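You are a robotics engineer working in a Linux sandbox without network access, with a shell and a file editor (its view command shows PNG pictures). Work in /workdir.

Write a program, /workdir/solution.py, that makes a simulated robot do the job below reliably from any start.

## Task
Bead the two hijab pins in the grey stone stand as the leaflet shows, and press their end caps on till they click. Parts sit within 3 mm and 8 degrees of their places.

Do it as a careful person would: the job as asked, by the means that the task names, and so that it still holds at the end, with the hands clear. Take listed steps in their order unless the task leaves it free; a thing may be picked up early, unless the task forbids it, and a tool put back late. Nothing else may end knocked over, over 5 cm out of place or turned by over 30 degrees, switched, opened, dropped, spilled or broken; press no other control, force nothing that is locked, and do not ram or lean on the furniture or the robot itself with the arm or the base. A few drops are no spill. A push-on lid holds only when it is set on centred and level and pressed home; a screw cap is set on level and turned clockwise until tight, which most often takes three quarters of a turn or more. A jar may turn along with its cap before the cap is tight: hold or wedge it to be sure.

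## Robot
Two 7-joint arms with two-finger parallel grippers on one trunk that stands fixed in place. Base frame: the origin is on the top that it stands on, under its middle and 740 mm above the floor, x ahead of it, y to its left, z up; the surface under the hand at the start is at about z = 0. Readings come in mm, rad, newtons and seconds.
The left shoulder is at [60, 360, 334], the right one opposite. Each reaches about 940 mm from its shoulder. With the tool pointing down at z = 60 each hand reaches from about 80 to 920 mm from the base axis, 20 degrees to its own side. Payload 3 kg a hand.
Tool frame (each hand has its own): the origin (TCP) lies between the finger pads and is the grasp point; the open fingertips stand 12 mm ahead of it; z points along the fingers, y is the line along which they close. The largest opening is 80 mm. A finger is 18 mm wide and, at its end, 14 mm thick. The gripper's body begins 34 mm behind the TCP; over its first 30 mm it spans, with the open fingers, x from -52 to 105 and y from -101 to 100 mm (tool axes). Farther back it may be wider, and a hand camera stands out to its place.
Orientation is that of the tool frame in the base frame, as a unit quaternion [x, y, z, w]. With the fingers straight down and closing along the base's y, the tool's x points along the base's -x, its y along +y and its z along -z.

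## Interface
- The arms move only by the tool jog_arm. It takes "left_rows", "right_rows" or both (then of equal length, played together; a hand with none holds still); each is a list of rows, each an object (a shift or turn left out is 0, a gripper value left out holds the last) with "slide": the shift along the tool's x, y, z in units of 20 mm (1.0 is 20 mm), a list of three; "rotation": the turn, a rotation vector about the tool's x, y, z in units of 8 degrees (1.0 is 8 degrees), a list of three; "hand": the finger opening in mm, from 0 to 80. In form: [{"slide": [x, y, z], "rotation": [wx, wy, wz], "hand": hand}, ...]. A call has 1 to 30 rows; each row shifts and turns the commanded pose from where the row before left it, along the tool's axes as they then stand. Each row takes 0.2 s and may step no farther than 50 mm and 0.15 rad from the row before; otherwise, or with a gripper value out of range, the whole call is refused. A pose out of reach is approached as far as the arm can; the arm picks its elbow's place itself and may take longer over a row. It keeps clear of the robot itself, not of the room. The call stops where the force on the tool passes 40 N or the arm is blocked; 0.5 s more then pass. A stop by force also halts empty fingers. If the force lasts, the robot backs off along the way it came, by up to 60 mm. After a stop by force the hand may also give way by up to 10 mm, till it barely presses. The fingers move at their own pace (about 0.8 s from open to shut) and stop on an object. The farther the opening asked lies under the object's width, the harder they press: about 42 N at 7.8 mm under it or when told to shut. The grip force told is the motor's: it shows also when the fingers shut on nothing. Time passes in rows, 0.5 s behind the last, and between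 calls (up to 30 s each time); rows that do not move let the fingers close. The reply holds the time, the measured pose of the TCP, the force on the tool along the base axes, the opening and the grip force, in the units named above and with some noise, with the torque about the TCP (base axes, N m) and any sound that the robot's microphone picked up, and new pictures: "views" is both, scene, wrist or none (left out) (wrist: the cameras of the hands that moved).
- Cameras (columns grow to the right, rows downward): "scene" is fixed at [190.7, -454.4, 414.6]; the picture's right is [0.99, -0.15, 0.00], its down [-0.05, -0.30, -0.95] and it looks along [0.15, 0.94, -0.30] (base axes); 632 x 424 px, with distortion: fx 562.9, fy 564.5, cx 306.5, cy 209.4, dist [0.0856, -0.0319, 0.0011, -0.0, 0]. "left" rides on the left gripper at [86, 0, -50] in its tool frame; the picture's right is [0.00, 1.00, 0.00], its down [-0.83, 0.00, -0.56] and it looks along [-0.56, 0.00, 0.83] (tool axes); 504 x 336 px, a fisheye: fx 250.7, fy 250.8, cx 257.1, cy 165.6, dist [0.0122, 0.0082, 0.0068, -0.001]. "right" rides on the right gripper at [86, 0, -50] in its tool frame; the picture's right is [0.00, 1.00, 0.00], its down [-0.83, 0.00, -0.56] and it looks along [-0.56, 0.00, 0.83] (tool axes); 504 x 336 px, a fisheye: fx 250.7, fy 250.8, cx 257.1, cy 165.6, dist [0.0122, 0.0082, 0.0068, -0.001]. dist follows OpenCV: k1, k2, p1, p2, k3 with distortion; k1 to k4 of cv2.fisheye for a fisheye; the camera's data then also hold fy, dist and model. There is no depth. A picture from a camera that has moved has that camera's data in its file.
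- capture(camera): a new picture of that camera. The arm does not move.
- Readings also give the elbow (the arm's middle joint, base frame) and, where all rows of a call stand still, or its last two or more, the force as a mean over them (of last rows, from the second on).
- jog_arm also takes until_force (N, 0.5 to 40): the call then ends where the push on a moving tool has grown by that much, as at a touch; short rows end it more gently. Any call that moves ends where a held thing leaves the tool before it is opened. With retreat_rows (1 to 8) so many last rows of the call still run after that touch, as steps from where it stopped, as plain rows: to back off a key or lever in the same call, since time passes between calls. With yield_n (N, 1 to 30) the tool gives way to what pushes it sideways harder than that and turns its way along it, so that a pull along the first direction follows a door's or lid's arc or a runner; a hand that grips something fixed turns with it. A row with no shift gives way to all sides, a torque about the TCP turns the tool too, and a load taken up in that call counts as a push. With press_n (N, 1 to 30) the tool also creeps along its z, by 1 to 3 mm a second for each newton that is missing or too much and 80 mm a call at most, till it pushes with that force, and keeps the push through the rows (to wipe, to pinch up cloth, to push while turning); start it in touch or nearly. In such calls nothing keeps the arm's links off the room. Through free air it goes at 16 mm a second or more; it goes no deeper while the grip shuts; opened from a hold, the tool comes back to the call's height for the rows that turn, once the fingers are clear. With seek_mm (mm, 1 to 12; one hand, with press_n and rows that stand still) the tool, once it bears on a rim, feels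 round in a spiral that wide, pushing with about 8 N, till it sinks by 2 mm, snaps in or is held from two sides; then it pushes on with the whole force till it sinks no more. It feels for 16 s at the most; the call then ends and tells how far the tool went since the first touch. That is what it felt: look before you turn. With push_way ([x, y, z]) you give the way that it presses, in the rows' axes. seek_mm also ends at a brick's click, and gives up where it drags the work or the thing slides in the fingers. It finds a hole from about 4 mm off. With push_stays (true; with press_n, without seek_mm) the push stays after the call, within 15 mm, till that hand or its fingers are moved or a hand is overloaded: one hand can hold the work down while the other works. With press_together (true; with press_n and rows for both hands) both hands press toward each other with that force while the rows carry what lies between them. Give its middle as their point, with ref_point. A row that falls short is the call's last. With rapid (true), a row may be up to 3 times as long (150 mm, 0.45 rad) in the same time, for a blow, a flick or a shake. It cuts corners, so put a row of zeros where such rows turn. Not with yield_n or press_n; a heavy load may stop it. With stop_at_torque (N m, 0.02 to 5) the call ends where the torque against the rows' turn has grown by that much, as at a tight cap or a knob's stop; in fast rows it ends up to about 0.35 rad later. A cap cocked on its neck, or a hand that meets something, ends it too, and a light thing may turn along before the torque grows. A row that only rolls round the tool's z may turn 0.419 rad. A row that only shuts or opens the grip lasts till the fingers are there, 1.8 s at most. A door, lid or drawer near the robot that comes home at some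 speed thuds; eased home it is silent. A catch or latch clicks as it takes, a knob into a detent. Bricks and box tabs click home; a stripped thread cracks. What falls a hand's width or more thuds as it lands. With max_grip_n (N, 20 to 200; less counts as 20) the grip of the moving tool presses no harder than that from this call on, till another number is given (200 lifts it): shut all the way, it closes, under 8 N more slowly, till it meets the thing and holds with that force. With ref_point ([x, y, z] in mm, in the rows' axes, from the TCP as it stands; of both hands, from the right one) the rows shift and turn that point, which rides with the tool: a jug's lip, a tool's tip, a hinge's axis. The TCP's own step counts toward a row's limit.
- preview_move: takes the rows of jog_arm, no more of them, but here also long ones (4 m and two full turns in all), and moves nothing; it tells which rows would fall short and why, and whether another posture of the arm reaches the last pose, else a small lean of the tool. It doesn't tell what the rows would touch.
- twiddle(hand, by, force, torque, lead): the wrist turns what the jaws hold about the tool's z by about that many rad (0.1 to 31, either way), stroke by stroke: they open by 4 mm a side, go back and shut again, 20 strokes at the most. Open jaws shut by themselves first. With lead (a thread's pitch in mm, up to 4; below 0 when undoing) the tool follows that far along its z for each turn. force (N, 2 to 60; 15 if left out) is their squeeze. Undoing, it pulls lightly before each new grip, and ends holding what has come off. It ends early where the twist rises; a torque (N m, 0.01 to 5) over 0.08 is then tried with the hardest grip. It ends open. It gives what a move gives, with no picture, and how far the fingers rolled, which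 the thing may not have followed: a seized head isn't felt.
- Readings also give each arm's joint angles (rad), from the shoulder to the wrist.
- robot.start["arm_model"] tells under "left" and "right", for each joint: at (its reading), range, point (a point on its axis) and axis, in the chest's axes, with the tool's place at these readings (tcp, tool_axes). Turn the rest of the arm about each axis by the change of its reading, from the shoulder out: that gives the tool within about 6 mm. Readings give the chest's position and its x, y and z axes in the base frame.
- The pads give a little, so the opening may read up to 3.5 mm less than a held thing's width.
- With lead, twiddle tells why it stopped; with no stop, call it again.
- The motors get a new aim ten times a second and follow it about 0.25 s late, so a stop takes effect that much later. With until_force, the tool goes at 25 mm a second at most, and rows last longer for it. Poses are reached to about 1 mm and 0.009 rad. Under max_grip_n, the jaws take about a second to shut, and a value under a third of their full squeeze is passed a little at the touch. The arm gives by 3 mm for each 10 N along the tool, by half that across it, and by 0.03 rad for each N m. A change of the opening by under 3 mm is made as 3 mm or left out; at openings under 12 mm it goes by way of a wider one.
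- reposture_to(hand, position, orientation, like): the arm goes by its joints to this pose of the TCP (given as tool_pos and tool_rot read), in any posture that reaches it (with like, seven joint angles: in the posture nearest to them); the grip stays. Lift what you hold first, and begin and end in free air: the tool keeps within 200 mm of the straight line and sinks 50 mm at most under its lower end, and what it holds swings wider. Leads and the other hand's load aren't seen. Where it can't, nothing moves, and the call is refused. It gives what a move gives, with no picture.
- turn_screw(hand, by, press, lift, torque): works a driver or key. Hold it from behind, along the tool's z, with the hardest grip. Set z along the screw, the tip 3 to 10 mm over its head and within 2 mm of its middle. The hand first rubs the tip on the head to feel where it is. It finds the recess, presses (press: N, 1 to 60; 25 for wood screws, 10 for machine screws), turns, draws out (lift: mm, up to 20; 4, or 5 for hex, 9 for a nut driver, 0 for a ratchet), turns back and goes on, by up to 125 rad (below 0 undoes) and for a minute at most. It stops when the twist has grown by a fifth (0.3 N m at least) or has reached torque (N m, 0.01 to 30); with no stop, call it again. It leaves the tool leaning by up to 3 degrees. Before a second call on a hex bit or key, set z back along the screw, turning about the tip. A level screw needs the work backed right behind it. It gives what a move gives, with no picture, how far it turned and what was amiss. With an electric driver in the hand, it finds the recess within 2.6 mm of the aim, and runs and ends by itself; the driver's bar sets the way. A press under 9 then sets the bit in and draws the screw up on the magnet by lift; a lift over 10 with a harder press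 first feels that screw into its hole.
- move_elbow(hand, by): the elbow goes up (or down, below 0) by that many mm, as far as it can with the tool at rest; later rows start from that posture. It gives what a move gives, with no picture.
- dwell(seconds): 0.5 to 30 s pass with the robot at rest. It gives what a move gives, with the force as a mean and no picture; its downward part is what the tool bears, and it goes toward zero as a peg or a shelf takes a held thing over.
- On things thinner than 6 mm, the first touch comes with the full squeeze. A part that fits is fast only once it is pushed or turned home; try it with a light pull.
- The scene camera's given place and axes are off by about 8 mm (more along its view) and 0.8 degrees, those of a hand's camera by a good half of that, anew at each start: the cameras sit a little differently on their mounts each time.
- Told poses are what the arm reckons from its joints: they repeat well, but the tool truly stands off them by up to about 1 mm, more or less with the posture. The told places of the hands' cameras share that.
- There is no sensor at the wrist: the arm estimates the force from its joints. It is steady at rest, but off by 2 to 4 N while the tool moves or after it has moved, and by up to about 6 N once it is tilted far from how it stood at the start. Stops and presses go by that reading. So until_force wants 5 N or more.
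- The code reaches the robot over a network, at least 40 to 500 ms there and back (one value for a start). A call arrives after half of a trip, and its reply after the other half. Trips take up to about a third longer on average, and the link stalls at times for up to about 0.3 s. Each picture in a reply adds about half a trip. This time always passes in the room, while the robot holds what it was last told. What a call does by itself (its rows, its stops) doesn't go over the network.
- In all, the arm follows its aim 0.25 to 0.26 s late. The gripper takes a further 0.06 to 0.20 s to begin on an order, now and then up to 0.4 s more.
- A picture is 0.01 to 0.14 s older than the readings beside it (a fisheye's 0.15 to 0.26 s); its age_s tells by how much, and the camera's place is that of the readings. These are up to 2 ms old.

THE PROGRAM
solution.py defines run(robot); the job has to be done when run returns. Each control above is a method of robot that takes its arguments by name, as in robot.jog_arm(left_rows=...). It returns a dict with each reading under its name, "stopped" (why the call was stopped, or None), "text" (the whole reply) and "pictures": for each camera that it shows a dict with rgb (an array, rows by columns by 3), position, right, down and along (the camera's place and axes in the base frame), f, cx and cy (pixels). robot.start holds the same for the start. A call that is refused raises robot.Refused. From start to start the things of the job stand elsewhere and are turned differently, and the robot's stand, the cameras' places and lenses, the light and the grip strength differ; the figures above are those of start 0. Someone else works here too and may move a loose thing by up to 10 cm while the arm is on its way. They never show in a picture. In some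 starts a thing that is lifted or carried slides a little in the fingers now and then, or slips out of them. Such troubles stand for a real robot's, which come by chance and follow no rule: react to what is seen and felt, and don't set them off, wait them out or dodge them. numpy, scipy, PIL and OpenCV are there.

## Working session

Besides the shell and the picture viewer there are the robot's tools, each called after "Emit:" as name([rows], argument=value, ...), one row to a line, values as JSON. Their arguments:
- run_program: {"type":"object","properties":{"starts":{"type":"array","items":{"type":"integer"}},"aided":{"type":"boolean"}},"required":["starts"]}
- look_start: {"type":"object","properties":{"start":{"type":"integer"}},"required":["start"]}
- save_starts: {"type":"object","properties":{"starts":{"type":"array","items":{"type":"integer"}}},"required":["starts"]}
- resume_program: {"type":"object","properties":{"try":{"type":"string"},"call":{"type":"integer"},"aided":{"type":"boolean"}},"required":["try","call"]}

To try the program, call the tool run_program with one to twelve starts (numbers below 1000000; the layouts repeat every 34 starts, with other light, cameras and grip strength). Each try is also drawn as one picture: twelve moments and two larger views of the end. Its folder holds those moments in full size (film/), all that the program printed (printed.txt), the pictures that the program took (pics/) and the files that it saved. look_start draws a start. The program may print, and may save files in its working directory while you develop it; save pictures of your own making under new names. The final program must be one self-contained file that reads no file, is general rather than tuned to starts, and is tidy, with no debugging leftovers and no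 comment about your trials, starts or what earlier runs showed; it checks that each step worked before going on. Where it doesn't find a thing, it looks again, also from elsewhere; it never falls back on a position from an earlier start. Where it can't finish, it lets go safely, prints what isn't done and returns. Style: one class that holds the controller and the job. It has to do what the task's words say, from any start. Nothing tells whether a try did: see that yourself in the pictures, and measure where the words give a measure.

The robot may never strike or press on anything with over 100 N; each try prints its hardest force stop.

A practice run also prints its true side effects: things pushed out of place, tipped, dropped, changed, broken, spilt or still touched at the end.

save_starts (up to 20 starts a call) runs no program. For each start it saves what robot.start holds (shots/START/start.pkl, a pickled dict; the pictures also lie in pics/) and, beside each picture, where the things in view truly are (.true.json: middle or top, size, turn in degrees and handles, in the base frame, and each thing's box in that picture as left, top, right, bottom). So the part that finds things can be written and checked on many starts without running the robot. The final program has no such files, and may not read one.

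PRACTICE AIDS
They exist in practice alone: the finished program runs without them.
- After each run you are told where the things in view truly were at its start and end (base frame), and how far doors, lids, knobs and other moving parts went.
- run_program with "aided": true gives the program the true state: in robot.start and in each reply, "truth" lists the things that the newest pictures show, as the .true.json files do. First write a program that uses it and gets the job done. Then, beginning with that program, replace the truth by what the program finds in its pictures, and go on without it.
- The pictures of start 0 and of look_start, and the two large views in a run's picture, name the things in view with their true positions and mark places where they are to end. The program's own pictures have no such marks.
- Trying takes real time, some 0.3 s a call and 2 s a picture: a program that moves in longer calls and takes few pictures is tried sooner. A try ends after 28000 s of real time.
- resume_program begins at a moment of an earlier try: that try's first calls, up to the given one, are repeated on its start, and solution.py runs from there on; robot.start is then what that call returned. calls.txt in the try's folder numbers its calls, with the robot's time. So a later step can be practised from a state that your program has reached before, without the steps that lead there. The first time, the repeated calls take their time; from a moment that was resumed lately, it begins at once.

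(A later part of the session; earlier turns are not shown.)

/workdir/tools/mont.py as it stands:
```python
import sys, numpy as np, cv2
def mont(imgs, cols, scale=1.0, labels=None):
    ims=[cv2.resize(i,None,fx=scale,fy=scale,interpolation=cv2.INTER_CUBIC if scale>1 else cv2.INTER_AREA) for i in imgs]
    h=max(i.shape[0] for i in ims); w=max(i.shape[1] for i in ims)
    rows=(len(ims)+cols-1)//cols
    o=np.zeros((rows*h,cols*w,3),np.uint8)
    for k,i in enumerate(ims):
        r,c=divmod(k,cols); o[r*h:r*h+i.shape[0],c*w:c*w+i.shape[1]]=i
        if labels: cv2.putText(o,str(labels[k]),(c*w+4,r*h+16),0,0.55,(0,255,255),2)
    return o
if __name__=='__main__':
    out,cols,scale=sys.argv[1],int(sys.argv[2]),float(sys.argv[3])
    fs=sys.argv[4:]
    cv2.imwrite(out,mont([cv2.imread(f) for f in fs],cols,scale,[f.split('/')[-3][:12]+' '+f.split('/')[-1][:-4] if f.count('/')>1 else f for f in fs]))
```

View /workdir/out/m1.png

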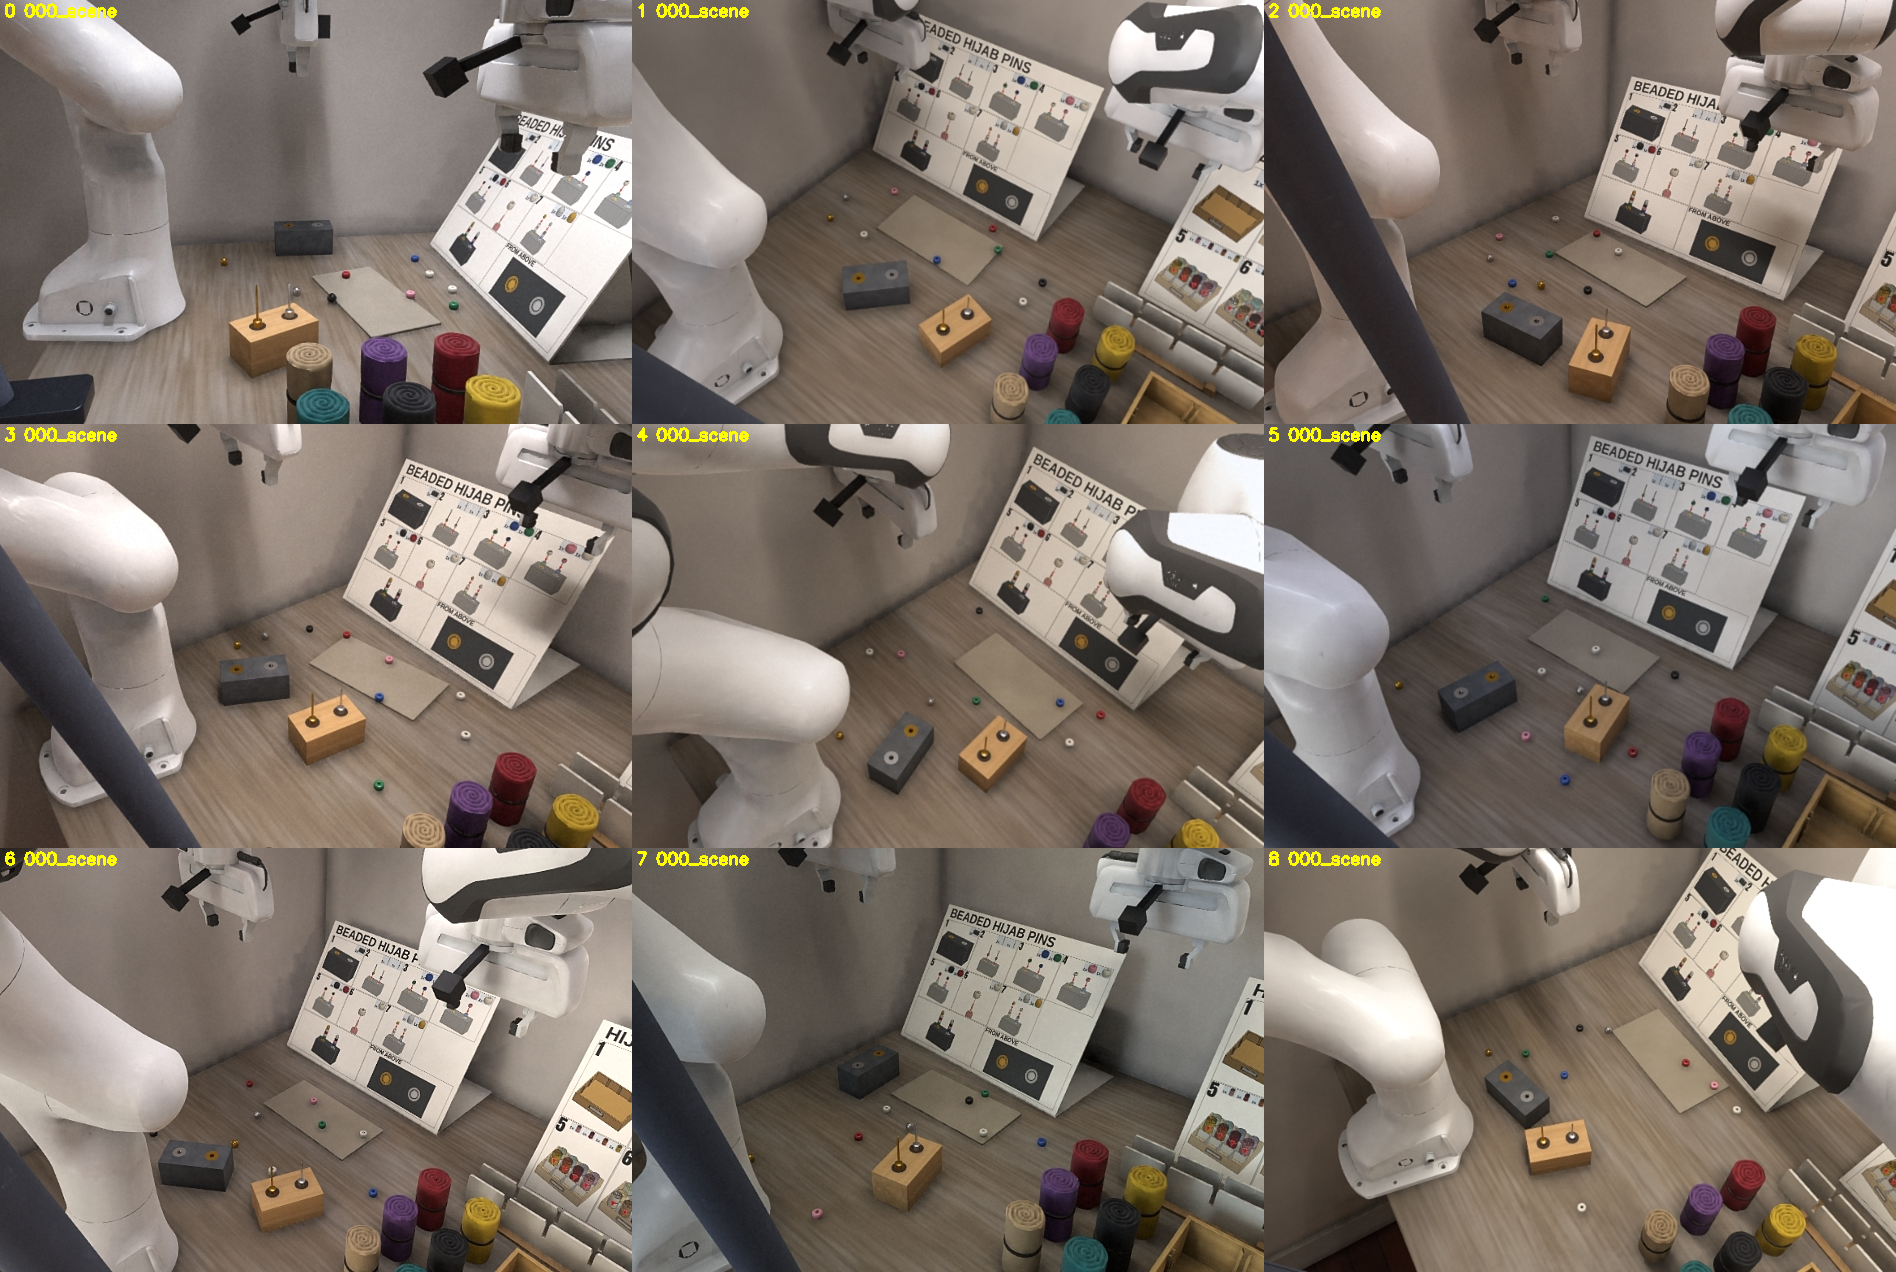

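```bash
cd /workdir; python3 - <<'E'
import cv2,sys
sys.path.insert(0,'tools')
from mont import mont
a=cv2.imread('shots/7/pics/000_scene.png')[50:280,260:500]
b=cv2.imread('shots/1/pics/000_scene.png')[10:250,230:480]
cv2.imwrite('out/m2.png',mont([a,b],2,4))
E
python3 tools/mont.py out/m1.png 4 1 $(for i in 1 2 3 4 5 6 7 8 9 10 11 12; do echo shots/$i/pics/000_left.png; done)
```

```text
(no output)
```

View /workdir/out/m2.png

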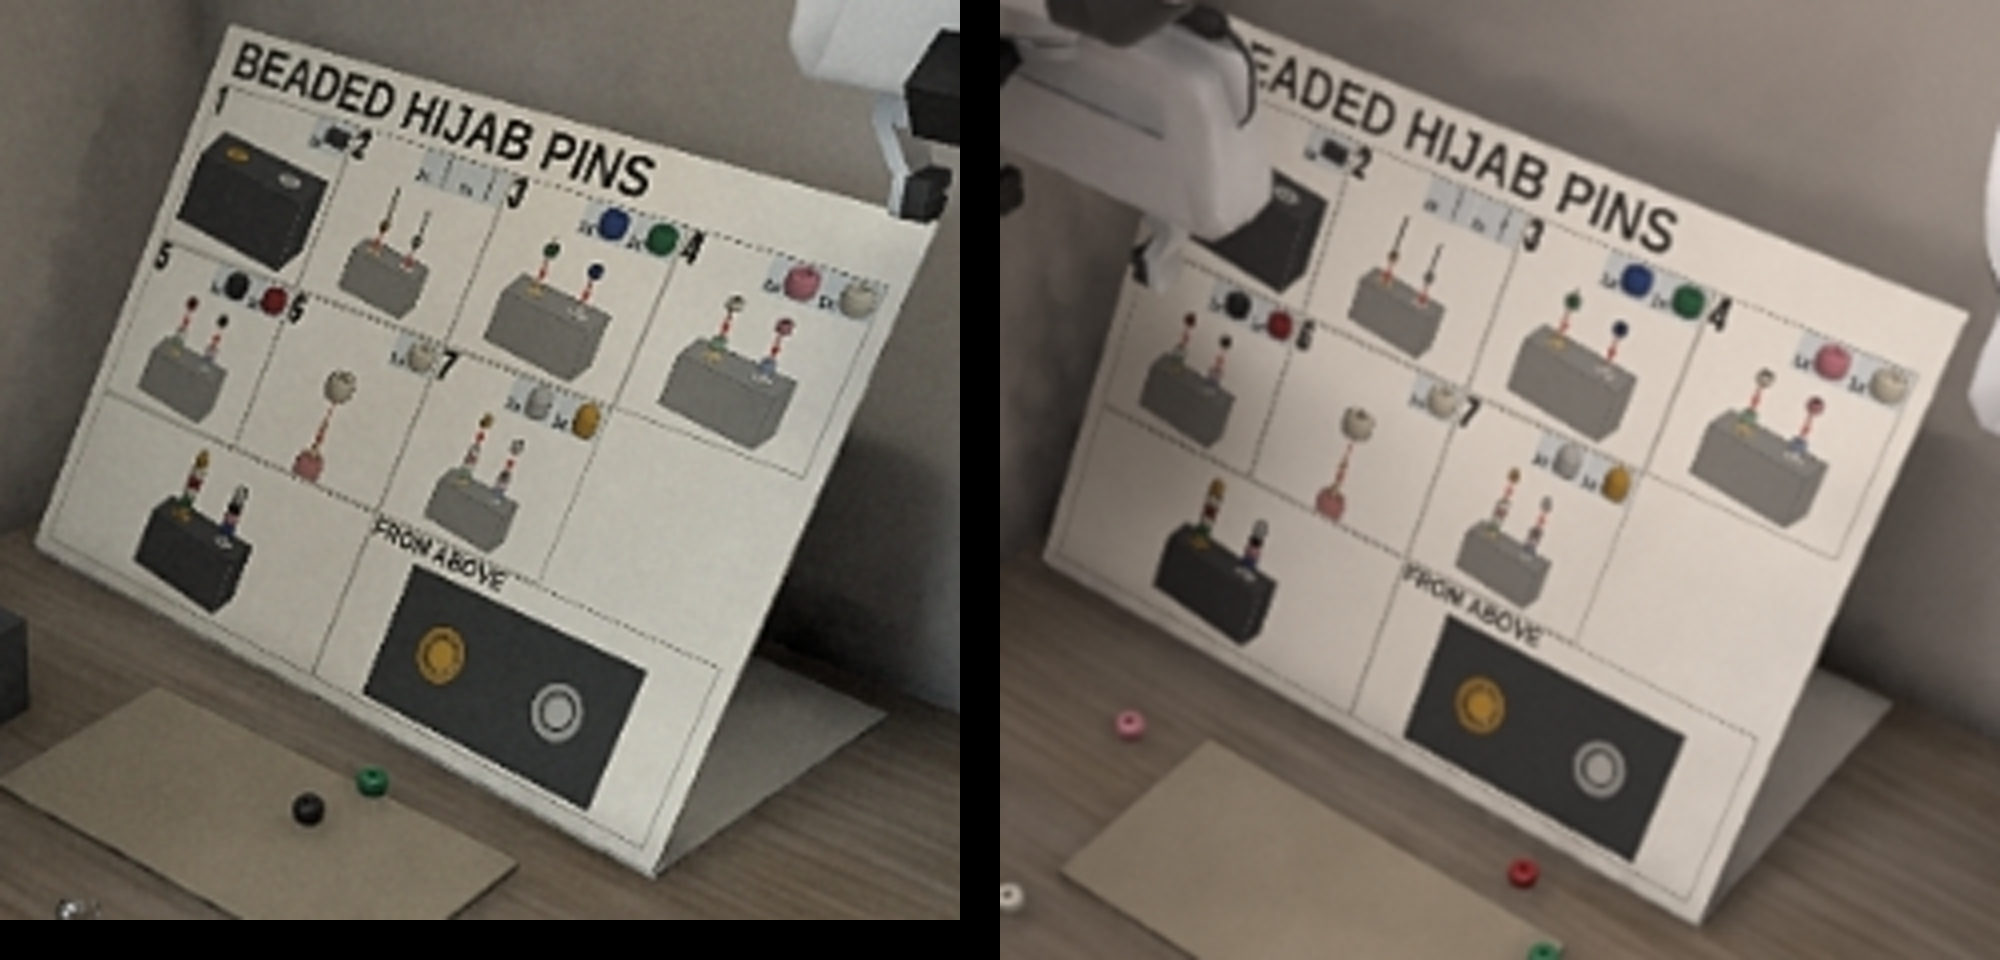

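View /workdir/out/m1.png

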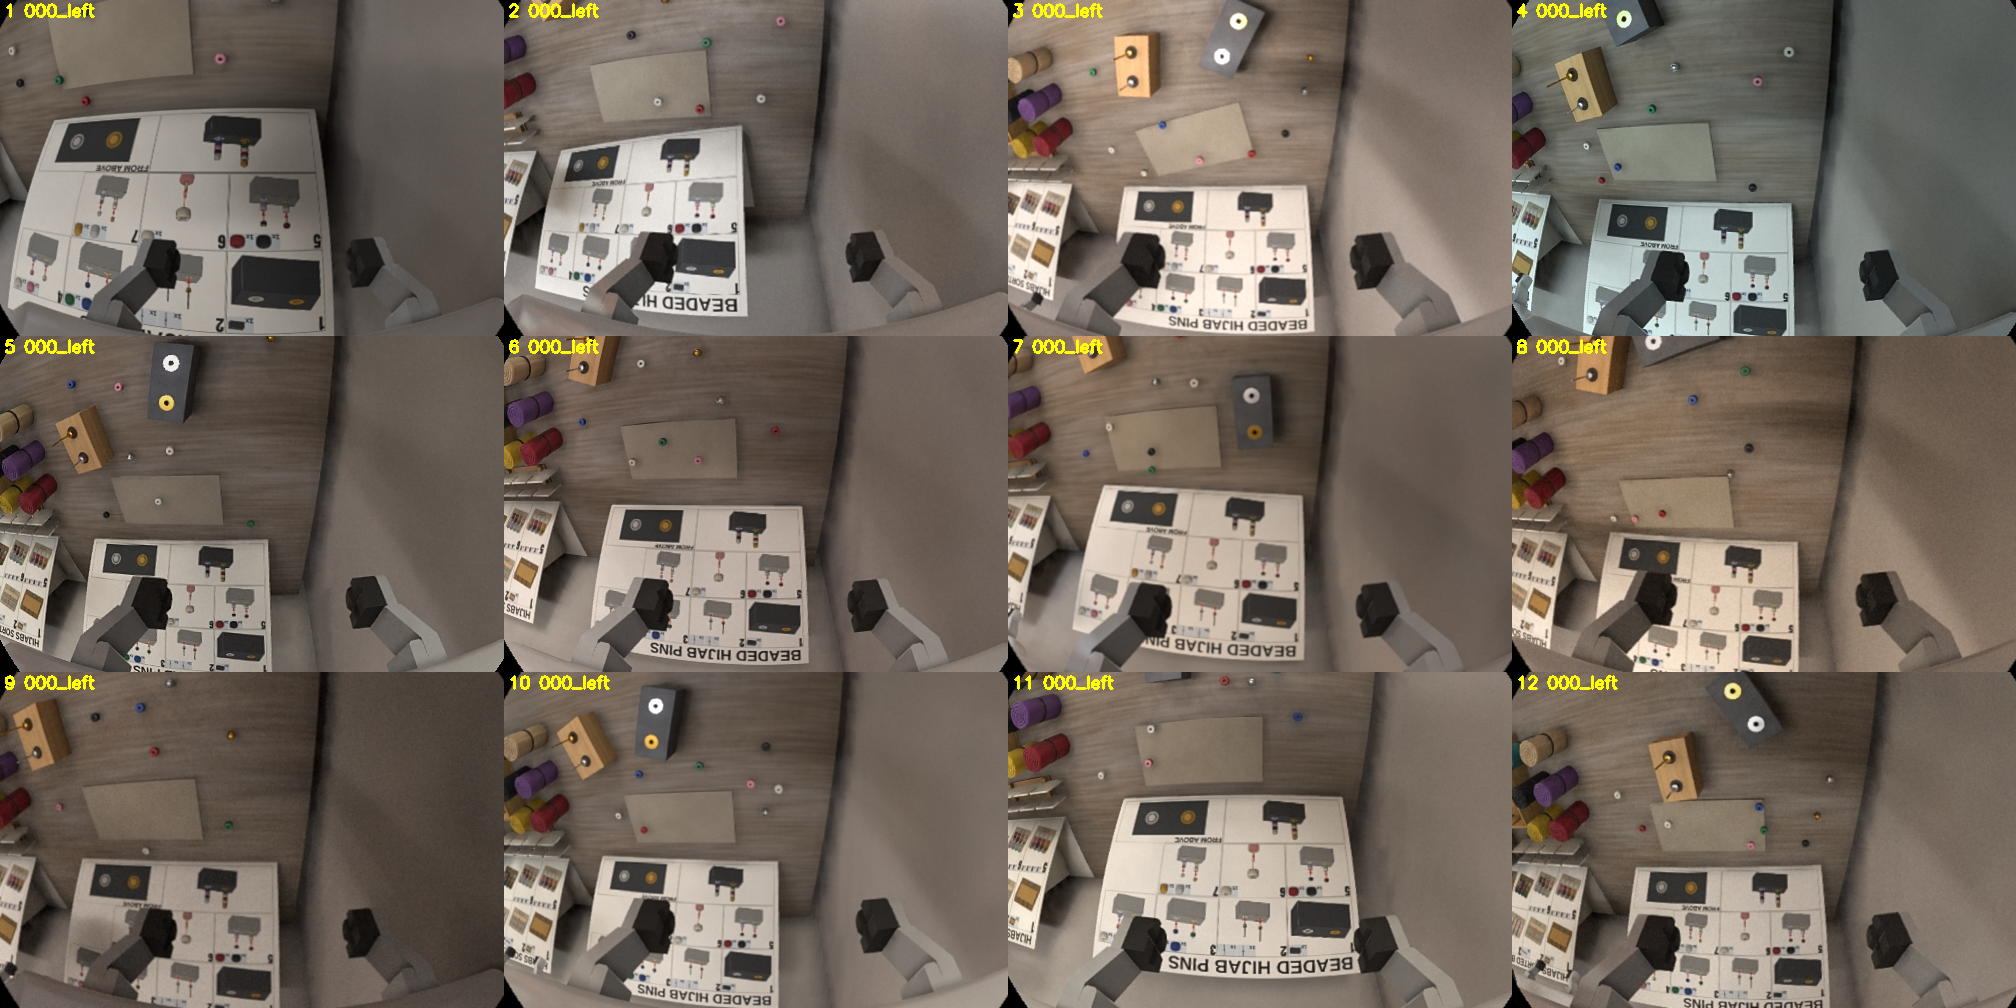

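```bash
cd /workdir; cat > tools/base.py <<'E'
import numpy as np, cv2, pickle, time
from scipy.spatial.transform import Rotation as Rot
np.set_printoptions(precision=2, suppress=True, linewidth=160)
DOWN = np.array([[-1.,0,0],[0,1,0],[0,0,-1]])
def rz(d): return Rot.from_euler('z', d, degrees=True).as_matrix()
def ry(d): return Rot.from_euler('y', d, degrees=True).as_matrix()
def rx(d): return Rot.from_euler('x', d, degrees=True).as_matrix()
class X:
    def __init__(s, robot):
        s.r = robot; s.last = robot.start; s.n = 0; s.log = []
        s.truth = robot.start.get('truth')
    def pose(s, h):
        return np.array(s.last[h+'_tool_pos'], float), Rot.from_quat(s.last[h+'_tool_rot']).as_matrix()
    def rows(s, h, p1, R1, step=45., astep=0.14, hand=None, frm=None):
        p0, R0 = frm or s.pose(h)
        rv = Rot.from_matrix(R0.T @ R1).as_rotvec()
        n = int(max(1, np.ceil(np.linalg.norm(p1-p0)/step), np.ceil(np.linalg.norm(rv)/astep)))
        out = []
        for i in range(n):
            R = R0 @ Rot.from_rotvec(rv*i/n).as_matrix()
            row = {'slide': list(map(float, R.T @ (p1-p0)/n/20)), 'rotation': list(map(float, np.degrees(rv/n)/8))}
            if hand is not None: row['hand'] = float(hand)
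            out.append(row)
        return out
    def go(s, h, p, R=None, hand=None, step=45., settle=0, **kw):
        if R is None: R = s.pose(h)[1]
        p = np.array(p, float)
        rows = s.rows(h, p, R, step=step, hand=hand) + [{}]*settle
        while rows:
            s.last = s.r.jog_arm(**{h+'_rows': rows[:30]}, **kw); rows = rows[30:]
        q, Q = s.pose(h)
        print('go', h, p, 'err', q-p, 'rot', np.degrees(Rot.from_matrix(Q@R.T).as_rotvec()), 'F', s.last[h+'_wrist_force'], 'gap', s.last[h+'_finger_gap'], s.last[h+'_grasp_force'], 't', s.last['time_s'], s.last['stopped'] or '')
        return s.last
    def jog(s, h, rows, **kw):
        s.last = s.r.jog_arm(**{h+'_rows': rows}, **kw); return s.last
    def snap(s, cam, tag=''):
        rep = s.r.capture(camera=cam)
        pic = rep['pictures'][cam]
        s.log.append(dict(tag=tag, cam=cam, pic=pic, truth=rep.get('truth'), read={k: v for k, v in s.last.items() if k not in ('pictures',)}))
        return rep
    def save(s):
        pickle.dump(s.log, open('log.pkl', 'wb'))
E
cat > tools/e1.py <<'E'
def look(x, h, target, dist, yaw=0, pitch=0, tag=''):
    R = rz(yaw) @ ry(pitch) @ DOWN
    along = R @ np.array([-.56,0,.83])
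    p = np.array(target) - along*dist - R @ np.array([86,0,-50.])
    x.go(h, p, R); x.snap(h, tag)
def run(robot):
    x = X(robot)
    print(robot.start['truth'])
    x.go('right', [400,-250,330])
    x.go('left', [430,300,330])
    for t,d in [([640,300,133],300),([660,380,190],190),([660,230,190],190),([640,380,130],190),([640,230,130],190),([600,380,60],190)]:
        look(x,'left',t,d,0,-20)
    x.go('left', [400,250,250], DOWN)
    print(x.last['text'])
    x.go('left', [285,88,135], rz(-16)@DOWN); x.snap('left')
    x.go('left', [285,88,135], rz(74)@DOWN); x.snap('left')
    x.go('left', [269,246,135], rz(0)@DOWN)
    x.go('left', [269,246,75], rz(46)@DOWN); x.snap('left')
    x.go('left', [341,436,100], rz(0)@DOWN)
    x.go('left', [341,436,30], rz(0)@DOWN); x.snap('left')
    x.go('left', [400,451,30], rz(0)@DOWN); x.snap('left')
    x.go('left', [351,354,30], rz(0)@DOWN); x.snap('left')
    x.go('left', [351,354,200], rz(0)@DOWN); x.snap('scene')
    x.save()
E
cat tools/base.py tools/e1.py > solution.py
```

```text
(no output)
```

Emit:
run_program(starts=[1], aided=true)

```text
start 1: the program ran to its end; ended at 34 s after 31 calls; force stops 0; side effects: none; picture: runs/004_start1/film.png
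truly, at the start (base frame, mm): pin stand middle [269.0, 246.0, 26.0], turned -44.0 degrees; hijab pin middle [260.0, 94.0, 55.0], turned -106.0 degrees; bead middle [476.0, 132.0, 10.0], turned 148.0 degrees; bead middle [410.0, 35.0, 5.0], turned -61.0 degrees; bead middle [517.0, 171.0, 5.0], turned -91.0 degrees; bead middle [351.0, 354.0, 5.0], turned -161.0 degrees; hijab pin middle [307.0, 81.0, 50.0], turned -106.0 degrees; bead middle [387.0, 206.0, 10.0], turned 41.0 degrees; bead middle [475.0, 386.0, 5.0], turned -154.0 degrees; bead middle [467.0, 30.0, 5.0], turned -5.0 degrees; end cap middle [341.0, 436.0, 7.0], turned -93.0 degrees; end cap middle [400.0, 451.0, 7.0], turned 136.0 degrees; leaflet middle [639.0, 299.0, 133.0], turned -90.0 degrees; long divider middle [494.0, -195.0, 35.0], turned -90.0 degrees; rolled hijab middle [387.0, -50.0, 46.0], turned -115.0 degrees; long divider middle [459.0, -195.0, 35.0], turned -90.0 degrees
truly, at the end (base frame, mm): pin stand middle [269.0, 246.0, 26.0], turned -44.0 degrees; hijab pin middle [260.0, 94.0, 55.0], turned -106.0 degrees; bead middle [476.0, 132.0, 10.0], turned 148.0 degrees; bead middle [410.0, 35.0, 5.0], turned -61.0 degrees; bead middle [517.0, 171.0, 5.0], turned -91.0 degrees; bead middle [351.0, 354.0, 5.0], turned -161.0 degrees; hijab pin middle [307.0, 81.0, 50.0], turned -106.0 degrees; bead middle [387.0, 206.0, 10.0], turned 41.0 degrees; bead middle [475.0, 386.0, 5.0], turned -154.0 degrees; bead middle [467.0, 30.0, 5.0], turned -5.0 degrees; end cap middle [341.0, 436.0, 7.0], turned -93.0 degrees; end cap middle [400.0, 451.0, 7.0], turned 136.0 degrees; bead board middle [437.0, 240.0, 3.0], turned -90.0 degrees; long divider middle [459.0, -195.0, 35.0], turned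 -90.0 degrees; rolled hijab middle [387.0, -130.0, 46.0], turned 44.0 degrees; leaflet middle [639.0, 299.0, 133.0], turned -90.0 degrees
 4.7 
go left [603.99 380.   284.23] err [ 0.11  0.6  -0.23] rot [ 0.51 -0.17 -0.26] F [1.5, -1.6, 0.1] gap 80.0 0.1 t 6.6 
go left [603.99 230.   284.23] err [ 0.21 -0.6   0.97] rot [-0.04 -0.15  0.23] F [1.5, 0.9, 0.8] gap 80.0 0.0 t 8.4 
go left [583.99 380.   224.23] err [ 0.01  0.4  -0.83] rot [-0.36 -0.15  0.05] F [1.6, -1.7, 0.1] gap 80.0 0.0 t 10.3 
go left [583.99 230.   224.23] err [-0.29 -0.8  -0.23] rot [ 0.09 -0.15  0.13] F [1.8, 1.2, 1.1] gap 80.0 0.1 t 12.4 
go left [543.99 380.   154.23] err [-0.29  0.5   0.37] rot [ 0.17  0.08 -0.32] F [1.6, -2.4, 0.5] gap 80.0 0.0 t 14.2 
go left [400. 250. 250.] err [0.5 0.6 1. ] rot [ 0.23 -0.23  0.34] F [2.7, -0.5, 0.5] gap 80.0 0.0 t 16.3 
time_s: 16.3
left_tool_pos: [400.5, 250.6, 251.0]
left_tool_rot: [-0.003, 1.0, 0.002, 0.002]
left_wrist_force: [2.7, -0.5, 0.5]
left_ft_torque: [0.06, 0.32, -0.06]
left_finger_gap: 80.0
left_grasp_force: 0.0
left_joint angles: [-0.026, -0.504, 0.356, 2.773, 0.218, 0.857, 0.15]
left_elbow: [-24.0, 328.8, 648.0]
right_tool_pos: [399.9, -249.4, 329.9]
right_tool_rot: [0.0, 1.0, 0.0, -0.001]
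right_wrist_force: [1.3, -0.7, -0.9]
right_ft_torque: [0.04, 0.08, 0.01]
right_finger_gap: 80.0
right_grasp_force: 0.1
right_joint angles: [0.351, -0.595, -0.035, 2.648, -0.021, 1.089, 0.333]
right_elbow: [-41.0, -399.9, 642.2]
left joints allow a turn about the tool's z of: [4.712, -2.443]
chest position: [-0.1, -0.2, 334.0]
chest axes: [[1.0, 0.0, 0.0], [0.0, 1.0, 0.0], [0.0, 0.0, 1.0]]
go left [285.  88. 135.] err [-1.4 -0.7  1.2] rot [-0.08  0.24 -0.21] F [2.3, 0.6, 1.3] gap 80.0 0.0 t 18.2 
go left [285.  88. 135.] err [ 0.7 -0.4  0.1] rot [-0.44  0.39  0.15] F [0.2, 0.0, 0.6] gap 80.0 0.0 t 21.7 
go left [269. 246. 135.] err [  5.1 -31.7   0.4] rot [ 0.46 -0.11 14.48] F [0.9, 0.1, 0.3] gap 80.0 0.1 t 24.9 
go left [269. 246.  75.] err [  6.7 -28.6  52.3] rot [ -0.03   0.36 -27.24] F [1.7, -0.7, 2.3] gap 80.0 0.0 t 25.8 
go left [341. 436. 100.] err [ -61.8 -210.7   26.1] rot [ 0.58  0.58 17.49] F [2.0, -1.0, 1.4] gap 80.0 0.1 t 27.2 
go left [341. 436.  30.] err [ -57.6 -202.5   92.1] rot [ 0.58  0.81 17.02] F [1.5, -0.6, 0.7] gap 80.0 0.1 t 28.1 
go left [400. 451.  30.] err [-103.9 -193.3   82. ] rot [ 0.23  0.57 15.17] F [-0.2, -0.7, 0.5] gap 80.0 0.0 t 29.4 
go left [351. 354.  30.] err [-37.  -64.5  54.7] rot [0.   0.57 9.87] F [0.6, -0.1, 1.0] gap 80.0 0.0 t 31.5 
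go left [351. 354. 200.] err [-0.8 -0.4  0.4] rot [0.34 0.23 0.23] F [0.1, -1.6, -0.3] gap 80.0 0.0 t 33.5
```

```bash
cd /workdir; ls runs/004_start1 runs/004_start1/pics; cat runs/004_start1/calls.txt | cut -c1-220; head -c 1500 runs/004_start1/printed.txt; python3 - <<'E'
import pickle,cv2,sys
sys.path.insert(0,'tools')
from mont import mont
L=pickle.load(open('runs/004_start1/log.pkl','rb'))
cv2.imwrite('out/m1.png',mont([l['pic']['rgb'][::-1,::-1,::-1] for l in L[:6]],2,2))
cv2.imwrite('out/m2.png',mont([l['pic']['rgb'][:,:,::-1] for l in L[6:12]],2,2))
for l in L[8:12]: print(l['read']['text'])
E
```

```text
runs/004_start1:
calls.txt
film
film.png
log.pkl
pics
printed.txt
solution.py

runs/004_start1/pics:
000_left.json
000_left.png
000_right.json
000_right.png
000_scene.json
000_scene.png
004_left.json
004_left.png
007_left.json
007_left.png
009_left.json
009_left.png
011_left.json
011_left.png
014_left.json
014_left.png
016_left.json
016_left.png
020_left.json
020_left.png
022_left.json
022_left.png
026_left.json
026_left.png
029_left.json
029_left.png
031_left.json
031_left.png
034_left.json
034_left.png
036_scene.json
036_scene.png
1 1.8 s jog_arm
2 3.4 s jog_arm
3 4.7 s jog_arm
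4 4.9 s capture
5 6.6 s jog_arm
6 6.8 s capture
7 8.4 s jog_arm
8 8.7 s capture
9 10.3 s jog_arm
10 10.5 s capture
11 12.4 s jog_arm
12 12.6 s capture
13 14.2 s jog_arm
14 14.5 s capture
15 16.3 s jog_arm
16 18.2 s jog_arm
17 18.4 s capture
18 21.7 s jog_arm
19 21.9 s capture
20 24.9 s jog_arm
21 25.8 s jog_arm
22 26.1 s capture
23 27.2 s jog_arm
24 28.1 s jog_arm
25 28.3 s capture
26 29.4 s jog_arm
27 29.6 s capture
28 31.5 s jog_arm
29 31.7 s capture
30 33.5 s jog_arm
31 33.7 s capture
[{'name': 'pin stand', 'centre': [269.0, 246.0, 26.0], 'size': [110.0, 55.0, 52.0], 'yaw': -44.0, 'tilt': 0, 'foot_top_z': [0.0, 52.0]}, {'name': 'hijab pin', 'centre': [260.0, 94.0, 55.0], 'size': [12.0, 11.0, 104.0], 'yaw': -106.0, 'tilt': 0, 'foot_top_z': [3.0, 107.0]}, {'name': 'bead', 'centre': [476.0, 132.0, 10.0], 'size': [15.0, 15.0, 10.0], 'yaw': 148.0, 'tilt': 0, 'foot_top_z': [5.0, 15.0]}, {'name': 'bead', 'centre': [410.0, 35.0, 5.0], 'size': [15.0, 15.0, 10.0], 'yaw': -61.0, 'tilt': 0, 'foot_top_z': [0.0, 10.0]}, {'name': 'bead', 'centre': [517.0, 171.0, 5.0], 'size': [15.0, 15.0, 10.0], 'yaw': -91.0, 'tilt': 0, 'foot_top_z': [0.0, 10.0]}, {'name': 'bead', 'centre': [351.0, 354.0, 5.0], 'size': [15.0, 15.0, 10.0], 'yaw': -161.0, 'tilt': 0, 'foot_top_z': [0.0, 10.0]}, {'name': 'hijab pin', 'centre': [307.0, 81.0, 50.0], 'size': [12.0, 11.0, 94.0], 'yaw': -106.0, 'tilt': 0, 'foot_top_z': [3.0, 97.0]}, {'name': 'bead', 'centre': [387.0, 206.0, 10.0], 'size': [15.0, 15.0, 10.0], 'yaw': 41.0, 'tilt': 0, 'foot_top_z': [5.0, 15.0]}, {'name': 'bead', 'centre': [475.0, 386.0, 5.0], 'size': [15.0, 15.0, 10.0], 'yaw': -154.0, 'tilt': 0, 'foot_top_z': [0.0, 10.0]}, {'name': 'bead', 'centre': [467.0, 30.0, 5.0], 'size': [15.0, 15.0, 10.0], 'yaw': -5.0, 'tilt': 0, 'foot_top_z': [0.0, 10.0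]}, {'name': 'end cap', 'centre': [341.0, 436.0, 7.0], 'size': [13.0, 13.0, 14.0], 'yaw': -93.0, 'tilt': 0, 'foot_top_z': [0.0, 14.0]}, {'name': 'end cap', 'centre': [400.0, 451.0, 7.0], 'sizetime_s: 25.8
left_tool_pos: [275.7, 217.4, 127.3]
left_tool_rot: [-0.163, 0.987, 0.001, -0.003]
left_wrist_force: [1.7, -0.7, 2.3]
left_ft_torque: [-0.03, 0.13, 0.04]
left_finger_gap: 80.0
left_grasp_force: 0.0
left_joint angles: [-0.396, -1.723, 1.611, 3.032, 1.623, 1.723, 0.038]
left_elbow: [-195.9, 164.0, 282.9]
left hand out of reach, approached as far as the arm can: row 1 (row 1: joint 2, 4 at its end (1 is at the shoulder); short by 9.0 mm and 0.07 rad)
right_tool_pos: [399.9, -249.5, 329.9]
right_tool_rot: [0.0, 1.0, 0.0, 0.0]
right_wrist_force: [1.2, -0.9, -0.7]
right_ft_torque: [-0.02, 0.02, 0.08]
right_finger_gap: 80.0
right_grasp_force: 0.0
right_joint angles: [0.351, -0.597, -0.035, 2.649, -0.021, 1.089, 0.333]
right_elbow: [-42.1, -400.0, 642.0]
left joints allow a turn about the tool's z of: [3.665, -1.92]
chest position: [-0.1, -0.2, 334.0]
chest axes: [[1.0, 0.0, 0.0], [0.0, 1.0, 0.0], [0.0, 0.0, 1.0]]
time_s: 28.1
left_tool_pos: [283.4, 233.5, 122.1]
left_tool_rot: [-0.148, 0.989, 0.005, -0.007]
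left_wrist_force: [1.5, -0.6, 0.7]
left_ft_torque: [-0.06, -0.03, -0.06]
left_finger_gap: 80.0
left_grasp_force: 0.1
left_joint angles: [-0.469, -1.546, 1.583, 3.032, 1.567, 1.557, -0.061]
left_elbow: [-184.0, 142.9, 341.0]
left hand out of reach, approached as far as the arm can: row 1 (row 1: joint 4 at its end (1 is at the shoulder); short by 30.0 mm and 0.035 rad)
right_tool_pos: [399.9, -249.5, 329.9]
right_tool_rot: [0.0, 1.0, 0.0, 0.0]
right_wrist_force: [1.0, -0.7, -0.3]
right_ft_torque: [0.06, -0.04, 0.07]
right_finger_gap: 80.0
right_grasp_force: 0.0
right_joint angles: [0.351, -0.597, -0.035, 2.649, -0.021, 1.089, 0.333]
right_elbow: [-42.1, -400.0, 642.0]
left joints allow a turn about the tool's z of: [3.491, -2.094]
chest position: [-0.1, -0.2, 334.0]
chest axes: [[1.0, 0.0, 0.0], [0.0, 1.0, 0.0], [0.0, 0.0, 1.0]]
time_s: 29.4
left_tool_pos: [296.1, 257.7, 112.0]
left_tool_rot: [-0.132, 0.991, 0.002, -0.005]
left_wrist_force: [-0.2, -0.7, 0.5]
left_ft_torque: [0.03, -0.15, -0.03]
left_finger_gap: 80.0
left_grasp_force: 0.0
left_joint angles: [-0.579, -1.473, 1.613, 3.032, 1.595, 1.478, -0.202]
left_elbow: [-157.9, 119.0, 361.0]
left hand out of reach, approached as far as the arm can: row 1 (row 1: the arm would meet the robot's body; short by 15.0 mm and 0.017 rad)
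right_tool_pos: [399.7, -249.4, 329.9]
right_tool_rot: [0.0, 1.0, 0.0, 0.0]
right_wrist_force: [1.3, -0.7, -0.2]
right_ft_torque: [-0.04, 0.02, 0.08]
right_finger_gap: 80.0
right_grasp_force: 0.0
right_joint angles: [0.351, -0.597, -0.035, 2.649, -0.021, 1.089, 0.333]
right_elbow: [-42.1, -400.0, 642.0]
left joints allow a turn about the tool's z of: [3.316, -2.269]
chest position: [-0.1, -0.2, 334.0]
chest axes: [[1.0, 0.0, 0.0], [0.0, 1.0, 0.0], [0.0, 0.0, 1.0]]
time_s: 31.5
left_tool_pos: [314.0, 289.5, 84.7]
left_tool_rot: [-0.086, 0.996, 0.0, -0.005]
left_wrist_force: [0.6, -0.1, 1.0]
left_ft_torque: [0.01, -0.07, -0.04]
left_finger_gap: 80.0
left_grasp_force: 0.0
left_joint angles: [-0.826, -1.052, 1.655, 2.991, 1.56, 1.056, -0.476]
left_elbow: [-68.0, 99.9, 484.9]
left hand out of reach, approached as far as the arm can: row 2 (row 2: the arm would meet the robot's body; short by 23.0 mm and 0.052 rad)
right_tool_pos: [400.1, -249.5, 330.0]
right_tool_rot: [0.0, 1.0, 0.0, 0.0]
right_wrist_force: [0.7, -0.6, -0.1]
right_ft_torque: [-0.06, -0.13, 0.04]
right_finger_gap: 80.0
right_grasp_force: 0.0
right_joint angles: [0.351, -0.595, -0.035, 2.649, -0.023, 1.089, 0.333]
right_elbow: [-41.0, -399.9, 642.0]
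left joints allow a turn about the tool's z of: [3.142, -2.443]
chest position: [-0.1, -0.2, 334.0]
chest axes: [[1.0, 0.0, 0.0], [0.0, 1.0, 0.0], [0.0, 0.0, 1.0]]
```

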